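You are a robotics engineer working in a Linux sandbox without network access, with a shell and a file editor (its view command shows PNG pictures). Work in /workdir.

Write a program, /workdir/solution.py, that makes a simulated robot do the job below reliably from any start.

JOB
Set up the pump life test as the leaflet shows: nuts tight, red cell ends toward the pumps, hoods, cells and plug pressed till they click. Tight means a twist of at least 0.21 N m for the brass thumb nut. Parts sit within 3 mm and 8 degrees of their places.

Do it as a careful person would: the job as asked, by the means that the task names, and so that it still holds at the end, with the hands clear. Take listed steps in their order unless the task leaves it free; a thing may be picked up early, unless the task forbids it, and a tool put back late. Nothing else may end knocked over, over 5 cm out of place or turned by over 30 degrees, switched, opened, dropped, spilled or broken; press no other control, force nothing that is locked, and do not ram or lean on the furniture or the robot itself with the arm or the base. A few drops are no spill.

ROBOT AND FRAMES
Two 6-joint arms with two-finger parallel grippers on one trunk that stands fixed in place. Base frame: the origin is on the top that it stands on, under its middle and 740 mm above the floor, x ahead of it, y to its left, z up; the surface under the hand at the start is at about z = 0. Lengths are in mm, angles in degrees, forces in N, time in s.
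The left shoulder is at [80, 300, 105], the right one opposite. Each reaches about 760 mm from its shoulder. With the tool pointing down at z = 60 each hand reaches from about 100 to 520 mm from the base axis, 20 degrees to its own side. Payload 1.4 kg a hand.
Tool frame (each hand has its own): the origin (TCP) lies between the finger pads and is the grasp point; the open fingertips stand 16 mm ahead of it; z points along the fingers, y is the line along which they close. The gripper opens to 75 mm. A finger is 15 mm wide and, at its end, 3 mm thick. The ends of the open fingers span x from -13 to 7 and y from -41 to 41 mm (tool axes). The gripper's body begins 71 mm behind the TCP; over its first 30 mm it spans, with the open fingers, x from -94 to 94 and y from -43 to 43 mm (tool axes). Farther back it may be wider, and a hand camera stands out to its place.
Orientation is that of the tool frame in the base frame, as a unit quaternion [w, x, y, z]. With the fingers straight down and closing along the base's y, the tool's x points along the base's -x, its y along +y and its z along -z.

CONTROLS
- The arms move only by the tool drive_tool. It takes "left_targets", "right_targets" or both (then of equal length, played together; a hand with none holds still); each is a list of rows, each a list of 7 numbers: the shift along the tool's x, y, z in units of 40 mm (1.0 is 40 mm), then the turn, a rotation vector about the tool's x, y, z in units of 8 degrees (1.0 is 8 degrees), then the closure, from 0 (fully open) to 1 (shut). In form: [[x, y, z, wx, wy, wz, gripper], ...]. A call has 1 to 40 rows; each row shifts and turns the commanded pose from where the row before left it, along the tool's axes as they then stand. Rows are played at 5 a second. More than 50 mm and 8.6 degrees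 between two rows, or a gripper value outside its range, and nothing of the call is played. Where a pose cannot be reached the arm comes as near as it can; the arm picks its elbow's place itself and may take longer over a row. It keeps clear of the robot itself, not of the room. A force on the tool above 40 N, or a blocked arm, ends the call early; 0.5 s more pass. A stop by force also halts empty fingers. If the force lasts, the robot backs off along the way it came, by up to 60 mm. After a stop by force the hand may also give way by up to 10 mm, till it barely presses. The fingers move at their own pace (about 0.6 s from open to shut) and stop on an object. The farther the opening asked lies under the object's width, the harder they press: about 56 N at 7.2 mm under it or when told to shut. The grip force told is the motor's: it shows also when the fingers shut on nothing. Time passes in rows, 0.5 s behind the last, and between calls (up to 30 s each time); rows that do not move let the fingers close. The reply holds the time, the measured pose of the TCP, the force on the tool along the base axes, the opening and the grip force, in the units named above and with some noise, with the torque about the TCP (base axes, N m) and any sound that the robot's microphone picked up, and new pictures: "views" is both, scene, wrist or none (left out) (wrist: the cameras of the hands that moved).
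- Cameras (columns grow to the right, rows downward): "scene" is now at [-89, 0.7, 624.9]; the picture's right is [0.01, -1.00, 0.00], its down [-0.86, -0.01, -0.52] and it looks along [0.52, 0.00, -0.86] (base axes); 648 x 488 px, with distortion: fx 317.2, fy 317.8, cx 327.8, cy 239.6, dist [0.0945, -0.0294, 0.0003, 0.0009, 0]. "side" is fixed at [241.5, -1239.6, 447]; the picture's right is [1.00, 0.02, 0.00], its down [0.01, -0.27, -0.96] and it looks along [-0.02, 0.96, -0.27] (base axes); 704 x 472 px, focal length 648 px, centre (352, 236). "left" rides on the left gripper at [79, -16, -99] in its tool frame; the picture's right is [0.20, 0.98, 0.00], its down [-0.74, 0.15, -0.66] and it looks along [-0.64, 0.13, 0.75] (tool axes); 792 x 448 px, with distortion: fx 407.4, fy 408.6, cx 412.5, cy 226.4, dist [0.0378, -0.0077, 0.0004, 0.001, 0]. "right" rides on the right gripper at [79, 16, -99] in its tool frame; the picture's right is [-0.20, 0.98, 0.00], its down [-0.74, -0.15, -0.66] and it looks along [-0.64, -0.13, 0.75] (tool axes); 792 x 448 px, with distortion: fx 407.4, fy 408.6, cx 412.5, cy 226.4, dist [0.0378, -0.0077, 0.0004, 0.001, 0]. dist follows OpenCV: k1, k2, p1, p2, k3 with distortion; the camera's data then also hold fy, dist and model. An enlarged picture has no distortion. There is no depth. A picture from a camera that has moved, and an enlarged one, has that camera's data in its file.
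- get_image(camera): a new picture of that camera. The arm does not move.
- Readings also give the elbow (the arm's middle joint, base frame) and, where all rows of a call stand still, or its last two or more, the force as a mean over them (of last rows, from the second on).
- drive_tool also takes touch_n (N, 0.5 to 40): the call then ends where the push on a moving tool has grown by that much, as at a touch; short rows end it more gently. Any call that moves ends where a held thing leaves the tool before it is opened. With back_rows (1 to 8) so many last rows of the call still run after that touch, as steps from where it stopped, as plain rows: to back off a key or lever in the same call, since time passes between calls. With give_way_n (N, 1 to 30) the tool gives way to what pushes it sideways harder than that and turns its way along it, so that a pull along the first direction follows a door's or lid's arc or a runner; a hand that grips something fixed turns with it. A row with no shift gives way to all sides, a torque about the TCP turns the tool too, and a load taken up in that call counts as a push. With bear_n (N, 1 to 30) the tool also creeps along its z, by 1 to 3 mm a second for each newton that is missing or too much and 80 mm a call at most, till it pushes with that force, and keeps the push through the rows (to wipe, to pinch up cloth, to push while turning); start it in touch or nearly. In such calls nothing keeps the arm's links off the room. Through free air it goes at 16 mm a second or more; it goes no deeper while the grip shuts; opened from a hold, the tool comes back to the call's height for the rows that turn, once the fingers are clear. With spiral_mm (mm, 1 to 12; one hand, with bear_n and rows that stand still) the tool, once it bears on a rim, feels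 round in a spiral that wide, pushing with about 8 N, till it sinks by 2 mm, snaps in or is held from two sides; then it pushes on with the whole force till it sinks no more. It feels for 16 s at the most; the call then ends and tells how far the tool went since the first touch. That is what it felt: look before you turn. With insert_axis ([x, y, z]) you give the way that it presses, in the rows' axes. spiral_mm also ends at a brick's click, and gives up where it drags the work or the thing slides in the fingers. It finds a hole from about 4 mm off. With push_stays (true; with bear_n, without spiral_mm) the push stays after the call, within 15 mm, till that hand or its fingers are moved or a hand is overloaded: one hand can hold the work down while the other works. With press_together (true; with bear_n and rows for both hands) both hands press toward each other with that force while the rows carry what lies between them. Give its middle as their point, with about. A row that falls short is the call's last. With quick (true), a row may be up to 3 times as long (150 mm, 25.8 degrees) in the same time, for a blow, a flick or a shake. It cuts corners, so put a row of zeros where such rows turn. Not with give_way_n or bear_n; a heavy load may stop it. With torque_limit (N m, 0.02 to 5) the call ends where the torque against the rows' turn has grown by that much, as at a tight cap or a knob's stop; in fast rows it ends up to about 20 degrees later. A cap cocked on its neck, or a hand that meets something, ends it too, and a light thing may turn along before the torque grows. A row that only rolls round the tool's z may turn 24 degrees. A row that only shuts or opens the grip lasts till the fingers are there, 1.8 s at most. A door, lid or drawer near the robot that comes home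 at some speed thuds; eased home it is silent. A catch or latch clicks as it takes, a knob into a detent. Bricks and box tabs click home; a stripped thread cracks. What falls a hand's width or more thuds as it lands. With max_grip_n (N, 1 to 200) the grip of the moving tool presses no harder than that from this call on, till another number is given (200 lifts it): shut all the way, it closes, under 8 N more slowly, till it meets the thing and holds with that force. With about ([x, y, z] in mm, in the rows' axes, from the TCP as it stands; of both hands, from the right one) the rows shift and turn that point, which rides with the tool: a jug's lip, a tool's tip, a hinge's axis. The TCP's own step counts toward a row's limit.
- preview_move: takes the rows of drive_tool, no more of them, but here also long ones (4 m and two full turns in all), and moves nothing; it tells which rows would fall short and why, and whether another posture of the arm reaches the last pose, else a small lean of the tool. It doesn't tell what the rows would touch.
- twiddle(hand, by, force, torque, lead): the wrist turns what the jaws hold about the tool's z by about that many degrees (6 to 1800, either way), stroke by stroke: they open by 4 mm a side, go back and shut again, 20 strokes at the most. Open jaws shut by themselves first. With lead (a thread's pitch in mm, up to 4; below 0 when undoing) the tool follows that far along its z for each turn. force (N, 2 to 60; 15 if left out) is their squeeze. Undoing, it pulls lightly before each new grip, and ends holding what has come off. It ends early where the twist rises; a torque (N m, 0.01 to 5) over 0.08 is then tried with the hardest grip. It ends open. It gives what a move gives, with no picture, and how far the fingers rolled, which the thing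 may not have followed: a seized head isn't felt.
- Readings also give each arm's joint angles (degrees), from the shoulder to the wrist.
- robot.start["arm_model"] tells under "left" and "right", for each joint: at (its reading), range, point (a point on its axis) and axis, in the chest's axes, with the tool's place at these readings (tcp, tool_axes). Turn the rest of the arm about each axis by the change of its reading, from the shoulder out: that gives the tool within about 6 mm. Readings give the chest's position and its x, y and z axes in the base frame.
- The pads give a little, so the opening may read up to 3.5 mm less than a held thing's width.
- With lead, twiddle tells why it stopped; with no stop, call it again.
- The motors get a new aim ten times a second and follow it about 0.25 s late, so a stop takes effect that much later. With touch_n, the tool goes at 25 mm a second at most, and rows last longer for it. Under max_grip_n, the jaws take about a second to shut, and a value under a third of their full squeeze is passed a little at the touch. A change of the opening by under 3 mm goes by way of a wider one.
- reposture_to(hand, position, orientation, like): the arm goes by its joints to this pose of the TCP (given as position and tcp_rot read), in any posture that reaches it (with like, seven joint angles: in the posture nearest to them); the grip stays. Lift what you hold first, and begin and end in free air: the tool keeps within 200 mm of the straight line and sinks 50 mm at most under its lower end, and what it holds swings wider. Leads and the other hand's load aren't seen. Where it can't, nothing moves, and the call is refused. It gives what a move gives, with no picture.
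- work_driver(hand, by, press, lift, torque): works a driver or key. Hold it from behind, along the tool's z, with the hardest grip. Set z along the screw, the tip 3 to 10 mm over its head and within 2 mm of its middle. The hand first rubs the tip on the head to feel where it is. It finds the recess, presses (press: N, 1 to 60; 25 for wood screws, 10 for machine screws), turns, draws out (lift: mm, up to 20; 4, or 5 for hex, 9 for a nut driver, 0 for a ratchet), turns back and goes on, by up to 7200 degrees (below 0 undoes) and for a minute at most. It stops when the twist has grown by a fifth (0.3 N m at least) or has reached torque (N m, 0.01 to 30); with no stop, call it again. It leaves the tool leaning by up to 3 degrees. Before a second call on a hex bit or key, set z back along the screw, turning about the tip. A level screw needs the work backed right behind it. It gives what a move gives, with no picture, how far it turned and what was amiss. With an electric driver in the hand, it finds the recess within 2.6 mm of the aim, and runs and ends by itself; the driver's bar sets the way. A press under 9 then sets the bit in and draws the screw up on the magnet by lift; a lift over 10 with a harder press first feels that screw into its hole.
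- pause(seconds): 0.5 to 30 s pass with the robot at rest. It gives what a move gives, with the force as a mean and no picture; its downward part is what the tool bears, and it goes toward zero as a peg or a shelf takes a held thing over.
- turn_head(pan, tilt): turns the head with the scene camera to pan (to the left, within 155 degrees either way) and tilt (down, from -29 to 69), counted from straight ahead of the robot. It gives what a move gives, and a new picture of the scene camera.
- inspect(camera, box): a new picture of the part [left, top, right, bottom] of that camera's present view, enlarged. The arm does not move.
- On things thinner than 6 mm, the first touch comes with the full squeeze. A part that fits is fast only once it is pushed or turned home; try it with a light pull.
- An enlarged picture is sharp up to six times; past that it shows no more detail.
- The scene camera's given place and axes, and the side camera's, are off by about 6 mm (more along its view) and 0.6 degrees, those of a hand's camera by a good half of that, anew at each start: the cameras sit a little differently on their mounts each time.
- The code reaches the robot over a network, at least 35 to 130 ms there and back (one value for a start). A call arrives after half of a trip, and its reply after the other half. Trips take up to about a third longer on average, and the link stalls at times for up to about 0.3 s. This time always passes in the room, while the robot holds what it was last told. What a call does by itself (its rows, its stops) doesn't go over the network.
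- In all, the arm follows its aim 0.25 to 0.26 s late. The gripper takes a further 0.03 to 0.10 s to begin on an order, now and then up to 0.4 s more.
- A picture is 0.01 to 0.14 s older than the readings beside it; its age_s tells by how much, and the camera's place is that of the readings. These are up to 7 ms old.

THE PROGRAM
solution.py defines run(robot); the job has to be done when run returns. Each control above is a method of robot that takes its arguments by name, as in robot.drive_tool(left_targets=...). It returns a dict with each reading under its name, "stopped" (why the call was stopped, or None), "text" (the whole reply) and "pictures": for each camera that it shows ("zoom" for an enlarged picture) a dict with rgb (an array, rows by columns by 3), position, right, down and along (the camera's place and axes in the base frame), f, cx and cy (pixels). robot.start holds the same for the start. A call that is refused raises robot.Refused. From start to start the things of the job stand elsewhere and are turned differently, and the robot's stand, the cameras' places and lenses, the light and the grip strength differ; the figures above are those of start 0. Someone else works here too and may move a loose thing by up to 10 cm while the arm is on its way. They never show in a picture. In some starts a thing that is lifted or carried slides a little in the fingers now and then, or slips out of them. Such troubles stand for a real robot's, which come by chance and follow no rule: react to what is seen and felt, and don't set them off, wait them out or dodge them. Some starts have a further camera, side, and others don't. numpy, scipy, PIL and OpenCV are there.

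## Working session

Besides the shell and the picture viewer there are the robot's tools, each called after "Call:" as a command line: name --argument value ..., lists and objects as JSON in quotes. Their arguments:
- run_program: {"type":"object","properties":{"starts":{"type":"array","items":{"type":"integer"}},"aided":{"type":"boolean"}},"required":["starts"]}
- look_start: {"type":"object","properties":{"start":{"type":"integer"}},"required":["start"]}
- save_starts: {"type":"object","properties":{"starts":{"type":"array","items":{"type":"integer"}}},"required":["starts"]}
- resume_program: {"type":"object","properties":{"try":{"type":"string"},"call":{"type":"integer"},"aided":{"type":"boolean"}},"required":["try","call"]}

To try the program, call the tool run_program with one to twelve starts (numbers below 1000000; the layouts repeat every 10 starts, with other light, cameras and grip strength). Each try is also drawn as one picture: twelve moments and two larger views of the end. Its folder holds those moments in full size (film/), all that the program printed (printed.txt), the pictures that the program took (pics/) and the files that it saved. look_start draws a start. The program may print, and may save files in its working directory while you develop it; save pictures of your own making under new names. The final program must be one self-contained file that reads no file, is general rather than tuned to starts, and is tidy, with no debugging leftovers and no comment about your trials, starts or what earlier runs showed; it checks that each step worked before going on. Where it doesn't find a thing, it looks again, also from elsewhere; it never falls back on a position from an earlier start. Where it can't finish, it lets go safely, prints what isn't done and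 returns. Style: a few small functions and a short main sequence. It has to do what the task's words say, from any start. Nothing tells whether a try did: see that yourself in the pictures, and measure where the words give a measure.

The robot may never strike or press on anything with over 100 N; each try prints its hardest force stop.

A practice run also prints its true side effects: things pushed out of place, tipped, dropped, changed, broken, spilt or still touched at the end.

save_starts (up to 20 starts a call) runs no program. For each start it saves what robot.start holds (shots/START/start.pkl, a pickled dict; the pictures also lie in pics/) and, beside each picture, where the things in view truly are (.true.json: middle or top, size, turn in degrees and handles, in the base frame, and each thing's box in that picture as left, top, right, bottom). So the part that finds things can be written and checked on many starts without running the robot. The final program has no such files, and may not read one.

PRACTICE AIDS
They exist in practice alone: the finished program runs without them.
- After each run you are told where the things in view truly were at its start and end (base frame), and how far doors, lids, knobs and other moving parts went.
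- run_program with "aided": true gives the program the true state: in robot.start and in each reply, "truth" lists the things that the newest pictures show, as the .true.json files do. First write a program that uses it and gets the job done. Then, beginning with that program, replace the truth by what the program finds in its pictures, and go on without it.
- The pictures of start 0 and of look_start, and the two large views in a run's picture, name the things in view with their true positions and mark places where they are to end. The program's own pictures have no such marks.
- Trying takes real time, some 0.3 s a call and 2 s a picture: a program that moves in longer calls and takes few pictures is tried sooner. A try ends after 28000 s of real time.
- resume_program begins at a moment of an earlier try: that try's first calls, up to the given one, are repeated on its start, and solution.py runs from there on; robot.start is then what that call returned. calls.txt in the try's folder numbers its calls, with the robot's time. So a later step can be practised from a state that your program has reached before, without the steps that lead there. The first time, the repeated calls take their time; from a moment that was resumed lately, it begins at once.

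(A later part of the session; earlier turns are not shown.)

```bash
cd /workdir && ls && wc -l src/* && cat src/a_head.py src/b_shapes.py src/dev_log.py tools/build.py
```

```text
exp
pics
runs
shots
solution.py
src
start0
tmp
tools
   89 src/a_head.py
  170 src/b_shapes.py
  159 src/c_vision.py
  111 src/d_kin.py
   51 src/dev_log.py
  356 src/e_arm.py
  129 src/f_bench.py
   80 src/g_plan.py
  281 src/h_job.py
 1426 total
"""Sets up the pump life test: sockets, pumps, clamp bar, nuts, hoods, cells, plug.

Things are located by fitting their outlines to the pictures. The fixture is the reference for
all cameras and for the arms' joint errors. Units are mm, degrees and N; a pose is a 4 x 4 matrix.
"""
import copy
import itertools
from dataclasses import dataclass
from typing import Callable

import cv2
import numpy as np
from scipy.ndimage import gaussian_filter1d
from scipy.optimize import least_squares
from scipy.spatial import ConvexHull
from scipy.spatial.transform import Rotation

inv, norm = np.linalg.inv, np.linalg.norm


class Failed(Exception):
    """A step did not work."""


# ---------------------------------------------------------------- poses

UP = np.array([0.0, 0.0, 1.0])
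DOWN = np.diag([-1.0, 1.0, -1.0])


def pose(place=(0, 0, 0), axes=np.eye(3)):
    result = np.eye(4)
    result[:3, :3], result[:3, 3] = axes, place
    return result


def turn(vector):
    return cv2.Rodrigues(np.radians(np.asarray(vector, float)))[0]


def turn_vector(axes):
    return Rotation.from_matrix(axes).as_rotvec(degrees=True)


def apply(frame, points):
    return np.asarray(points, float) @ frame[:3, :3].T + frame[:3, 3]


def nudged(frame, change):
    """The pose shifted along, and turned in place about, the base axes."""
    return pose(frame[:3, 3] + change[:3], turn(change[3:]) @ frame[:3, :3])


def change_to(goal, frame):
    return np.r_[goal[:3, 3] - frame[:3, 3], turn_vector(goal[:3, :3] @ frame[:3, :3].T)]


def raised(frame, height):
    return pose(UP * height) @ frame


def spun(frame, yaw):
    return frame @ pose(axes=turn(UP * yaw))


def level(frame, height=0):
    """The pose set flat, at that height."""
    return pose([*frame[:2, 3], height], turn(UP * bearing(frame[:3, 0])))


def attitude(yaw, lean=0):
    """Tool axes: fingers down, their tips swung ahead by lean, all turned left by yaw."""
    return turn([0, 0, yaw]) @ turn([0, -lean, 0]) @ DOWN


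def bearing(vector):
    return np.degrees(np.arctan2(vector[1], vector[0]))


def angle_between(a, b):
    return np.degrees(np.arctan2(norm(np.cross(a, b)), a @ b))


def swing(a, b):
    """The shortest turn that takes direction a to direction b."""
    axis = np.cross(a, b)
    return turn(axis / (norm(axis) + 1e-12) * angle_between(a, b))


# ---------------------------------------------------------------- shapes

# Colour cues: weights on red, green and blue whose sum is larger inside an outline than outside.
LIGHT = np.array([0.5, 0.3, 0.2])
DARK = np.array([-0.1, -0.35, -0.55])
RED = np.array([0.7, -0.7, 0.0])
WARM = np.array([0.7, 0.0, -0.7])
YELLOW = np.array([-0.3, 1.0, -0.7])
GREEN = np.array([-0.7, 1.0, -0.5])
BLUE = np.array([-0.6, 0.1, 0.6])
GREY = np.array([0.8, 0.0, -0.4])


class Piece:
    """A convex piece of a thing. With a cue its outline is looked for; if solid it blocks."""

    def __init__(self, points, cue=None, solid=True):
        self.points, self.cue = np.array(points, float), cue
        self.middle = self.points.mean(0)
        self.radius = norm(self.points - self.middle, axis=1).max()
        self.faces = np.unique(ConvexHull(self.points).equations.round(4), axis=0) if solid else None

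    def hull(self):
        """Points spread over its sides, from its first end face to its last."""
        first, last = np.split(self.points, 2) if len(self.points) == 8 else (self.points[:36:4], self.points[-36::4])
        return np.linspace(first, last, 2 + int(norm(first[0] - last[0]) / 12)).reshape(-1, 3)


def box(xs, ys, zs):
    return np.array(list(itertools.product(xs, ys, zs)), float)


def lathe(profile, x=0, y=0):
    """Points on upright circles, each given as (radius, height)."""
    angles = np.radians(np.arange(0, 360, 10))
    return np.concatenate([np.c_[x + r * np.cos(angles), y + r * np.sin(angles), np.full(36, z)]
                           for r, z in profile])


# The fixture's frame lies under the middle of its plate, x from the cell holders to the pumps.
STATIONS, POSTS, PUMP_ROW, PIN = (75, 25, -25, -75), (124, -124), 40, (-40, -124)


def fixture_pieces():
    pieces = [Piece(box((-79.7, 79.9), (-149.8, 149.8), (0, 11.8)), GREY),
              Piece(lathe([(13, 12), (13, 14.6)], *PIN), DARK),
              Piece(lathe([(4.8, 14.6), (4.8, 23.6), (2.8, 25.6)], *PIN), WARM)]
    for y in STATIONS:
        sides = (y - 11, y + 11)
        pieces += [Piece(np.r_[box((-9.8, 1.8), sides, (12, 27.2)), box((-7.8, 1.8), sides, [29.2])], RED),
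                   Piece(box((-67, -9.8), sides, (12, 14.6)), DARK),
                   Piece(box((-67, -63), sides, (12, 29)), DARK),
                   Piece(lathe([(21.3, 17.3)], PUMP_ROW, y), LIGHT, solid=False)]
        pieces += [Piece(box(xs, (y + 7.5 * s, y + 11 * s), (12, 25)))
                   for s in (1, -1) for xs in ((-67, -53), (-19, -9.8))]
    for y in POSTS:
        pieces += [Piece(lathe([(9, 12), (9, 80)], PUMP_ROW, y)),
                   Piece(lathe([(9, 80)], PUMP_ROW, y), GREY, solid=False),
                   Piece(lathe([(4, 80), (4, 103.5), (2.5, 105)], PUMP_ROW, y))]
    return pieces


def finger_pieces(gap):
    """The fingers in the tool frame."""
    tip = np.r_[box((6.2, -4.8), (-0.1, 2.6), [14.1]), box([6.35], (-0.1, 6.3), [-6.85]),
                box([-23.3], (-0.1, 4), [-6.85])]
    rim = np.r_[box((7, -6), (-0.7, 3.5), [15]), box((7.5, -25), (-0.7, 7.5), [-7])]
    root = np.r_[box((8, -26), (-1, 8), [-5]), box((10, -80), (-1, 27), (-48, -80))]
    return [[Piece((points + [0, gap / 2, 0]) * [1, side, 1], cue) for side in (1, -1)]
            for points, cue in ((tip, DARK), (rim, None), (root, None))]


FIXTURE = fixture_pieces()
LEAFLET = Piece(np.r_[box((212, 400), (-150, 300), [0]), box([400], (-150, 300), [265])])  # behind the fixture
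ROBOT = [Piece(np.r_[lathe([(55, 0)]), lathe([(30, 400)], -80)]),  # the head's mast and the arms' feet
         *[Piece(lathe([(40, 0), (40, 75)], 60, y)) for y in (300, -300)],
         *[Piece(box((24, 96), (y - 100, y + 100), (0, 8))) for y in (300, -300)]]
PAD = np.array([-1.0, 0.0, 9.0])  # the point between the fingertips that grips


@dataclass(eq=False)
class Kind:
    """A sort of part. Its frame lies under its middle, a cell's on its axis; lengths run along x."""
    name: str
    pieces: list
    masks: Callable  # from red, green and blue to masks, one of which shows its coloured patch
    patch: tuple  # that patch's height, and its least and greatest area
    width: float  # between the fingers
    tips: float  # how far down the fingertips reach
    seats: list  # its places on the fixture
    depth: float  # how high above such a place it is clear of everything
    mouth: float  # how high above it the close fit begins
    rests: tuple = (0, 12)  # the heights at which it may wait, the usual one first
    round: bool = True
    leans: tuple = (22, 32, 12, 0, -15, -30, 40, -42)  # of the fingers that grip it, the best first
    clicks: bool = False
    thread: float = 0  # how far it is screwed down
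    weight: float = 0.3

    def __post_init__(self):
        self.bulk = np.concatenate([piece.hull() for piece in self.pieces if piece.faces is not None])
        self.height = self.bulk[:, 2].max()
        self.marks = np.zeros((1, 3)) if self.round else np.outer([0.9, -0.9], [self.bulk[:, 0].max(), 0, 0])

    def grasp(self, yaw, lean):
        """The hand's pose in the part's frame."""
        axes = attitude(yaw, lean)
        lowest = ((box((6.2, -4.8), [0], [14.1]) - PAD) @ axes[2]).min()
        return pose(UP * (self.tips - lowest) - axes @ PAD, axes)


@dataclass(eq=False)
class Part:
    kind: Kind
    pose: np.ndarray


def row(x, ys, z, yaw=0):
    return [pose([x, y, z], turn(UP * yaw)) for y in ys]


SOCKET = Kind(
    "socket",
    [Piece(lathe([(16.4, 0), (17, 9), (17, 25.7)]), DARK), Piece(lathe([(12.7, 25.9)]), -LIGHT, solid=False)],
    lambda r, g, b: [(r < level) & (b < 1.35 * r + 6) & (r < 1.5 * b + 6) for level in (22, 36, 85)],
    patch=(15, 300, 2200), width=34, tips=10, seats=row(PUMP_ROW, STATIONS[::-1], 12), depth=6, mouth=6)
PUMP = Kind(
    "pump",
    [Piece(lathe([(12, 0), (12, 22.3)])), Piece(lathe([(12.3, 22.3), (12.3, 32.8)]), GREEN),
     Piece(lathe([(12.3, 32.8), (12.5, 51.9)]), LIGHT), Piece(lathe([(12.5, 51.9), (12.5, 53.9)]), DARK),
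     Piece(lathe([(12.5, 53.9), (12.5, 61)]), LIGHT), Piece(lathe([(8, 61), (8, 94)]))],
    lambda r, g, b: [(g > 1.6 * r) & (g > 1.35 * b)],
    patch=(27, 60, 600), width=24.5, tips=39, seats=row(PUMP_ROW, STATIONS[::-1], 18), depth=20, mouth=20,
    rests=(8, 0))
BAR = Kind(
    "bar",
    [Piece(box((-137.8, 137.8), (-20.8, 20.8), (0, 6.7)), WARM),
     *[Piece(lathe([(19.1, 6.7), (19.1, 11.8)], x), -WARM) for x in STATIONS],
     *[Piece(lathe([(4.5, 6.9)], x), -WARM, solid=False) for x in POSTS]],
    lambda r, g, b: [cv2.morphologyEx(np.uint8((r > 1.5 * g) & (g > 1.6 * b)), cv2.MORPH_CLOSE, np.ones((9, 9)))],
    patch=(7, 5000, 16000), width=42, tips=-3, seats=row(PUMP_ROW, [0], 80, 90), depth=33, mouth=25,
    rests=(14, 0), round=False, leans=(22, 30, 38, 46), weight=3.0)
NUT = Kind(
    "nut",
    [Piece(lathe([(8.8, 0), (8.8, 5.1)])), Piece(lathe([(14, 5.1), (14, 15)]), YELLOW),
     Piece(lathe([(4.2, 15.2)]), -LIGHT, solid=False)],
    lambda r, g, b: [(g > 1.8 * b) & (r > g) & (r < 1.6 * g)],
    patch=(15, 250, 1300), width=28, tips=4, seats=row(PUMP_ROW, POSTS, 87), depth=18, mouth=18,
    thread=7.5, leans=(0, 12, 24, -15, -30, 38, -42))
HOOD = Kind(
    "hood",
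    [Piece(lathe([(14.55, 0), (14.55, 42.8)]), LIGHT), Piece(lathe([(14.6, 42.8), (14.6, 47.8), (12.4, 50)]), GREY)],
    lambda r, g, b: [np.minimum(r, b) > level for level in range(100, 240, 15)],
    patch=(45, 300, 2200), width=29, tips=28, seats=row(PUMP_ROW, STATIONS, 87), depth=26, mouth=5,
    clicks=True)
CELL = Kind(
    "cell",
    [Piece(np.roll(lathe([(7, -24.8), (7, 14.8)]), 1, 1), BLUE), Piece(np.roll(lathe([(7, 14.8), (7, 24)]), 1, 1), RED)],
    lambda r, g, b: [b - r > level for level in (60, 80, 100)],
    patch=(0, 200, 900), width=14.3, tips=-2.8, seats=row(-36, STATIONS, 21.8), depth=15, mouth=13,
    rests=(13.2, 7.2, 19.2), round=False, leans=(26, 32, 20, 10, 0), clicks=True)
PLUG = Kind(
    "plug",
    [Piece(lathe([(11, 0), (11, 21.8), (8.8, 24)]), RED)],
    lambda r, g, b: [(r > 2.3 * g) & (r > 2 * b) & (r > 50) & (g - b < 0.13 * r)],
    patch=(14, 200, 1000), width=22, tips=7, seats=row(PIN[0], PIN[1:], 14.6), depth=11, mouth=11,
    clicks=True)
KINDS = (SOCKET, PUMP, BAR, NUT, HOOD, CELL, PLUG)  # in the leaflet's order


import pickle, time, traceback
np.set_printoptions(precision=2, suppress=True, linewidth=250)
_LOG = open('log.txt', 'w'); _VIEWS = open('views.pkl', 'wb'); _S = dict(calls=0, t=0, t0=time.time())
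def note(*a):
    print('[%d %.0fs %.0fr]' % (_S['calls'], _S['t'], time.time() - _S['t0']), *[round(float(x), 2) if isinstance(x, (float, np.floating)) else x for x in a], file=_LOG, flush=True)
def note_reply(arm, r):
    _S['t'] = r.get('time_s', 0)
    extra = {k: v for k, v in r.items() if not k.startswith(('left_', 'right_', 'chest', 'head', 'time_s', 'text', 'pictures', 'arm_model', 'truth')) and 'joints allow' not in k and v is not None}
    if extra: note('   REPLY', extra, 'F', arm.force, 'M', arm.torque, 'gap', arm.gap)
    elif norm(arm.force) > 16: note('   force', arm.force)
_PENDING = []
def flush_views():
    for n, v, e in _PENDING: pickle.dump(dict(call=n, pose=v.pose, stated=v.stated, **e), _VIEWS)
    _VIEWS.flush(); _PENDING.clear()
def note_view(view, o):
    flush_views(); b = getattr(o, 'bench', o); view.call = _S['calls']
    _PENDING.append((_S['calls'], view, dict(balance=o.balance, name=getattr(o, 'name', 'zoom'), gap=getattr(o, 'gap', None), mount=o.model.mount if hasattr(o, 'model') else None, fixture=getattr(b, 'fixture', None), seats={k.name: len(v) for k, v in b.open_seats.items()},
        hold=getattr(o, 'hold', None), load=o.load.kind.name if getattr(o, 'load', None) else None, parts=[(p.kind.name, p.pose) for p in getattr(b, 'parts', [])])))
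class _Counting:
    def __init__(s, r): s._r = r; s.start = r.start; s.Refused = r.Refused
    def __getattr__(s, n):
        f = getattr(s._r, n)
        def g(**k):
            _S['calls'] += 1
            return f(**k)
        return g
_run = run
def run(robot):
    try: _run(_Counting(robot))
    finally: flush_views(); note('END')
_STATES = {}
def checkpoint(arms, bench):
    ov = bench.overview
    _STATES[_S['calls']] = dict(ov=dict(f=ov.f, centre=ov.centre, size=ov.size, pose=ov.pose, stated=ov.stated), b={k: getattr(bench, k) for k in ('balance', 'correction', 'fixture')},
        parts=[(p.kind.name, p.pose) for p in bench.parts], filled={k.name: len(k.seats) - len(bench.open_seats[k]) for k in KINDS},
        arms=[dict(errors=a.model.errors, a={k: getattr(a, k) for k in ('balance', 'drift', 'opening', 'aim', 'slack', 'droop')}) for a in arms])
    pickle.dump(_STATES, open('states.pkl', 'wb'))
if 'STATE' in globals():
    def prepare(robot):
        import base64
        call, s = pickle.loads(base64.b64decode(STATE)); _S['calls'] = call
        st = dict(robot.start); st['pictures'] = dict(scene=dict(f=1, cx=1, cy=1, rgb=np.zeros((9, 9, 3), np.uint8), right=[1, 0, 0], down=[0, 1, 0], along=[0, 0, 1], position=[0, 0, 0]))
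        if 'left_position' not in st: st.update({k: v for k, v in robot.pause(seconds=0.5).items() if k != 'pictures'})
        robot.start = st
        bench = Bench(robot); vars(bench.overview).update(s['ov']); vars(bench).update(s['b']); K = {k.name: k for k in KINDS}
        bench.parts = [Part(K[n], p) for n, p in s['parts']]
        for n, c in s['filled'].items():
            for _ in range(c): bench.fill_seat(K[n])
        arms = [Arm(robot, bench, name) for name in ("left", "right")]
        for a, d in zip(arms, s['arms']): a.model.adopt(d['errors']); vars(a).update(d['a'])
        return arms, bench
#!/usr/bin/env python3
import sys, glob, pickle, base64
# build.py [final] [extra.py ...] [code=...] [runs/NNN_startS:call]
args=sys.argv[1:]; final='final' in args
s=''.join(open(f).read() for f in sorted(glob.glob('/workdir/src/[a-z]_*.py')))
def extra(a):
    if a.endswith('.py'): return open(a).read()
    if a.startswith('runs/'):
        run,call=a.split(':'); S=pickle.load(open(run+'/states.pkl','rb'))
        return 'STATE = %r\n'%base64.b64encode(pickle.dumps((int(call),S[int(call)])))
    return a+'\n'
if final: s=''.join(l for l in s.splitlines(True) if '#DEV' not in l).rstrip()+'\n'
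else: s+=''.join(map(extra,args))+open('/workdir/src/dev_log.py').read()
compile(s,'solution.py','exec'); open('/workdir/solution.py','w').write(s); print(len(s.splitlines()),'lines')
```

```bash
cd /workdir && cat src/c_vision.py src/d_kin.py
```

```text
# ---------------------------------------------------------------- outline fitting

class View:
    """A picture without distortion and colour cast, and its camera's pose."""

    def __init__(self, picture, balance=1.0):
        self.f = picture["f"]
        self.centre = np.array([picture["cx"], picture["cy"]]) - 0.5
        rgb = (np.asarray(picture["rgb"]) * balance).astype(np.float32)
        self.size = np.array(rgb.shape[1::-1])
        self.valid = np.ones(rgb.shape[:2], np.uint8)
        if picture.get("dist") is not None:
            ideal = np.array([[self.f, 0, self.centre[0]], [0, self.f, self.centre[1]], [0, 0, 1]])
            lens = ideal.copy()
            lens[1, 1] = picture.get("fy", self.f)
            maps = cv2.initUndistortRectifyMap(lens, np.array(picture["dist"], float), None, ideal,
                                               rgb.shape[1::-1], cv2.CV_32FC1)
            rgb = cv2.remap(rgb, *maps, cv2.INTER_CUBIC, borderMode=cv2.BORDER_REPLICATE)
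            self.valid = cv2.remap(self.valid, *maps, cv2.INTER_NEAREST)
        self.valid = cv2.erode(self.valid, np.ones((7, 7), np.uint8), borderValue=0)
        self.rgb = cv2.GaussianBlur(rgb, (0, 0), 0.7)
        axes = np.array([picture["right"], picture["down"], picture["along"]]).T
        self.stated = pose(picture["position"], Rotation.from_matrix(axes).as_matrix())
        self.pose = self.stated
        self.blockers = []

    def project(self, points):
        local = apply(inv(self.pose), points)
        return local[..., :2] / np.maximum(local[..., 2:], 1.0) * self.f + self.centre

    def ray(self, pixels):
        flat = (np.asarray(pixels, float) - self.centre) / self.f
        return np.concatenate([flat, np.ones_like(flat[..., :1])], -1) @ self.pose[:3, :3].T

    def at_height(self, pixels, height):
        ray = self.ray(pixels)
        return self.pose[:3, 3] + ray * (height - self.pose[2, 3]) / ray[..., 2:]

    def colours(self, pixels):
        return cv2.remap(self.rgb, pixels.astype(np.float32), None, cv2.INTER_LINEAR,
                         borderMode=cv2.BORDER_REPLICATE)

    def shows(self, pixels):
        columns, rows = np.clip(np.rint(pixels), 0, self.size - 1).astype(int).T
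        return self.valid[rows, columns].T > 0


def hidden(eye, points, frame, pieces):
    """Which points lie behind one of the solid pieces of a thing at that pose."""
    start, ends = apply(inv(frame), eye), apply(inv(frame), points)
    rays = ends - start
    lengths = norm(rays, axis=1)
    rays /= lengths[:, None]
    result = np.zeros(len(points), bool)
    for piece in pieces:
        if piece.faces is None:
            continue
        near = np.flatnonzero(norm(np.cross(rays, piece.middle - start), axis=1) < piece.radius)
        slope = rays[near] @ piece.faces[:, :3].T + 1e-12
        meets = -(piece.faces[:, :3] @ start + piece.faces[:, 3] + 0.15) / slope
        enters = np.where(slope < 0, meets, 0).max(1)
        leaves = np.where(slope > 0, meets, np.inf).min(1)
        result[near] |= enters < np.minimum(leaves, lengths[near])
    return result


def outline(view, frame, pieces, blockers=(), spacing=4.0):
    """Visible points on the pieces' outlines, with outward picture normals and colour cues."""
    rows = [np.zeros((0, 8))]
    for piece in pieces:
        corners = apply(frame, piece.points)
        if piece.cue is None or apply(inv(view.pose), corners)[:, 2].min() < 5:
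            continue
        pixels = view.project(corners)
        first = cv2.convexHull(pixels.astype(np.float32), returnPoints=False)[:, 0]
        second = np.roll(first, -1)
        sides = pixels[second] - pixels[first]
        lengths = norm(sides, axis=1) + 1e-9
        ends = np.cumsum(lengths)
        along = np.arange(spacing / 2, ends[-1], max(spacing, ends[-1] / 1500))
        side = np.searchsorted(ends, along)
        share = ((ends[side] - along) / lengths[side])[:, None]
        points = piece.points[first[side]] * share + piece.points[second[side]] * (1 - share)
        normals = (sides[:, ::-1] * [1, -1] / lengths[:, None])[side]
        rows.append(np.c_[points, normals, np.tile(piece.cue, (len(side), 1))])
    rows = np.concatenate(rows)
    rows = rows[view.shows(view.project(apply(frame, rows[:, :3])))]
    points = apply(frame, rows[:, :3])
    covered = np.zeros(len(rows), bool)
    for place, solids in [(frame, pieces), *view.blockers, *blockers]:
        covered |= hidden(view.pose[:3, 3], points, place, solids)
    rows = rows[~covered]
    return rows[:, :3], rows[:, 3:5], rows[:, 5:]


def best_shift(view, pixels, normals, cues, reach):
    """The shift in the picture, within reach pixels, that lays an outline on the most edges."""
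    every = max(1, len(pixels) // 250)
    pixels, normals, cues = pixels[::every], normals[::every], cues[::every]
    stride = max(1.0, reach / 22)
    steps = np.arange(-(reach // stride), reach // stride + 1) * stride
    shifts = np.stack(np.meshgrid(steps, steps), -1).reshape(-1, 2)
    places, across = pixels + shifts[:, None], normals * max(1.5, stride)
    contrast = np.einsum("snc,nc->sn", view.colours(places - across) - view.colours(places + across), cues)
    scores = np.tanh(np.maximum(contrast, 0) / 20).mean(1)
    return shifts[np.argmax(scores * (1 - 0.1 * (norm(shifts, axis=1) / reach) ** 2))]


def nearest_edges(view, pixels, normals, cues, reach):
    """For each outline point the edge along its normal, and how distinct it is, from 0 to 1."""
    steps = np.arange(-reach - 2, reach + 2.1, 0.5)
    profile = np.einsum("nsc,nc->ns", view.colours(pixels[:, None] + normals[:, None] * steps[:, None]), cues)
    fall = -2 * gaussian_filter1d(profile, 1.2, axis=1, order=1)
    peaks = (fall >= np.roll(fall, 1, 1)) & (fall > np.roll(fall, -1, 1)) & (abs(steps) <= reach)
    merit = np.sqrt(np.maximum(fall, 0)) * peaks * np.exp(-0.5 * (steps / reach) ** 2)
    best = np.clip(merit.argmax(1), 1, len(steps) - 2)
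    before, at, after = (fall[np.arange(len(best)), best + k] for k in (-1, 0, 1))
    offset = steps[best] + 0.25 * np.clip((after - before) / (2 * at - before - after + 1e-9), -1, 1)
    distinct = np.clip((at - 1.5) / 6, 0, 1) * (merit.max(1) > 0)
    return pixels + normals * offset[:, None], distinct


class Fit:
    """The pose at which a thing's outline matches the picture.

    spread is how far the guess may be off: six deviations along and about the base axes, or their
    covariance. support is the share of the outline found, certainty the inverse covariance won.
    """

    def __init__(self, view, guess, pieces, spread, reach, blockers=()):
        spread = np.asarray(spread, float)
        self.prior = inv(spread if spread.ndim == 2 else np.diag(spread ** 2))
        self.view, self.guess, self.pose = view, guess, guess
        self.support, self.count, self.certainty = 0.0, 0, np.zeros((6, 6))
        for stage, width in enumerate((7, 5, 3, 2, 2) if reach > 12 else (4, 3, 2, 2)):
            points, normals, cues = outline(view, self.pose, pieces, blockers)
            if len(points) < 12:
                self.support = 0.0
                return
            pixels = view.project(apply(self.pose, points))
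            if stage == 0 and reach:
                pixels = pixels + best_shift(view, pixels, normals, cues, reach)
            self.adjust(points, normals, *nearest_edges(view, pixels, normals, cues, width), width / 4)

    def adjust(self, points, normals, edges, distinct, tolerance):
        def misses(frame):
            return ((self.view.project(apply(frame, points)) - edges) * normals).sum(1)

        for slack in (30, 3, 1, 1, 1):
            miss = misses(self.pose)
            slopes = np.stack([misses(nudged(self.pose, step)) - miss for step in np.eye(6) * 0.01], 1) * 100
            weights = distinct / (1 + (miss / (tolerance * slack * 1.5)) ** 2) ** 2
            self.certainty = slopes.T @ (slopes * weights[:, None])
            pull = slopes.T @ (weights * miss) + self.prior @ change_to(self.pose, self.guess)
            self.pose = nudged(self.pose, -np.linalg.solve(self.certainty + self.prior, pull))
        found = (abs(misses(self.pose)) < 1.2) * np.minimum(3 * distinct, 1)
        self.support, self.count = found.mean(), found.sum()


# ---------------------------------------------------------------- kinematics

# Joints count from the upper arm upright, the forearm level and the fingers pointing down.
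LIMITS = np.array([[-148, 148], [-88, 118], [-88, 85], [-178, -2], [-88, 88], [-118, 118]])
STIFFNESS = np.array([80, 80, 80, 10, 10, 10])  # N m per radian
BACKLASH = np.array([0.16, 0.03, 0.015, 0, 0.06, 0.03])
WRIST = np.array([-44, 0, -166.3])  # in the tool frame


def skeleton(joints):
    """Shoulder, elbow, wrist motor and tool pose, counted from the arm's foot."""
    heading = turn(UP * joints[0])
    upper, fore, wrist = (heading @ turn([0, pitch, 0]) for pitch in np.cumsum(joints[1:4]))
    shoulder = heading @ [20, 0, 105]
    elbow = shoulder + upper @ [0, 0, 264]
    centre = elbow + fore @ [245, 0, 60] + wrist @ [0, 0, -74]
    axes = wrist @ turn([joints[4], 0, 0]) @ turn(UP * joints[5]) @ DOWN
    return shoulder, elbow, centre + wrist @ [68, 0, 0], pose(centre - axes @ WRIST, axes)


def tool_pose(joints):
    return skeleton(joints)[3]


def joints_at(tool):
    """Inverse of tool_pose. A pose beyond reach gives an elbow beyond its limit."""
    x, y, z = apply(tool, WRIST)
    heading = bearing((x, y))
    m = turn(-UP * heading) @ tool[:3, :3] @ DOWN
    pitch, sway, roll = np.arctan2(m[0, 2], m[2, 2]), -np.arcsin(m[1, 2]), np.arctan2(m[1, 0], m[1, 1])
    out, up = np.hypot(x, y) - 20 + 74 * np.sin(pitch), z - 105 + 74 * np.cos(pitch)
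    upper, fore, span = 264, np.hypot(245, 60), np.hypot(out, up)
    bend = np.arccos(np.clip((span ** 2 - upper ** 2 - fore ** 2) / (2 * upper * fore), -1, 1))
    shoulder = np.arctan2(out, up) - np.arctan2(fore * np.sin(bend), upper + fore * np.cos(bend))
    elbow = bend - np.arctan2(245, 60) if span < upper + fore - 12 else -np.pi
    return np.r_[heading, np.degrees([shoulder, elbow, pitch - shoulder - elbow, sway, roll])]


def leeway(joints):
    return min((joints - LIMITS[:, 0]).min(), (LIMITS[:, 1] - joints).min())


def sag(joints):
    """How far the arm's own weight bends each joint beyond its reading."""
    shoulder, fore, pitch = np.radians(np.cumsum(joints[1:4]))
    sway = np.radians(joints[4])
    at_wrist = 0.15 * np.cos(pitch) - (1.02 + 0.51 * np.cos(sway)) * np.sin(pitch)
    at_elbow = at_wrist + 4.9 * np.cos(fore) + 1.4 * np.sin(fore)
    return np.array([0, 0.04 * (at_elbow + 8.4 * np.sin(shoulder)), 0.04 * at_elbow, 0.55 * at_wrist,
                     -0.46 * np.cos(pitch) * np.sin(sway), 0])


def levers(joints, points):
    """How far points of the tool move for one degree of each joint."""
    here = apply(tool_pose(joints), points)
    return np.array([apply(tool_pose(joints + step), points) - here for step in np.eye(6) * 0.01]) * 100


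def lead_for(joints, point, force):
    """How far the aim must lead the soft joints to exert a force at a point of the tool."""
    return np.degrees(np.degrees(levers(joints, point) / 1000) @ force / STIFFNESS)


class Calibration:
    """Where an arm truly is: errors of its foot, its camera's mount, its joint zeros and its sag."""

    USUAL = np.r_[15, 12, 2, 0.2, 1, 0.3, 5, 5, 5, 0.4, 0.4, 0.4, 1, 1, 1, 3, 3, 4, [0.25] * 6]

    def __init__(self, side):
        self.stand = pose([60, 300 * side, 0])
        axes = [[0.2028 * side, -0.7388, -0.6426], [0.9792, 0.153 * side, 0.1332 * side], [0, -0.6563, 0.7545]]
        self.bracket = pose([78.9, -16.4 * side, -100.15], Rotation.from_matrix(axes).as_matrix())
        self.adopt(np.zeros(24))

    def adopt(self, errors):
        self.errors = errors
        self.foot, self.mount = nudged(self.stand, errors[:6]), nudged(self.bracket, errors[6:12])

    def bias(self, joints):
        return self.errors[12:18] + (1 + self.errors[18:]) * sag(joints)

    def tool(self, joints):
        return self.foot @ tool_pose(joints + self.bias(joints))

    def joints(self, tool):
        true = joints_at(inv(self.foot) @ tool)
        return true - self.bias(true - self.errors[12:18])

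    def reading(self, view):
        """The joint readings that belong to a picture of the hand's camera."""
        return joints_at(inv(self.stand) @ view.stated @ inv(self.bracket))

    def solve(self, fixture, fits, fingers=None):
        """Fit the errors to sightings of the fixture and of the fingertips."""
        seen = [(fit.view.joints, inv(fit.view.pose) @ fit.pose,
                 np.linalg.cholesky(inv(4 * inv(fit.certainty) + np.diag([0.1] * 3 + [0.003] * 3))).T)
                for fit in fits]

        def misses(errors):
            self.adopt(errors)
            parts = [errors / self.USUAL]
            for joints, relative, weight in seen:
                miss = weight @ change_to(self.tool(joints) @ self.mount @ relative, fixture)
                parts.append(miss / (1 + miss @ miss / 25) ** 0.25)
            if fingers:
                parts.append(4 * (self.mount @ inv(fingers.view.pose) @ fingers.pose)[:3, 3])
            return np.concatenate(parts)

        self.adopt(least_squares(misses, self.errors, x_scale=self.USUAL, max_nfev=25).x)
```

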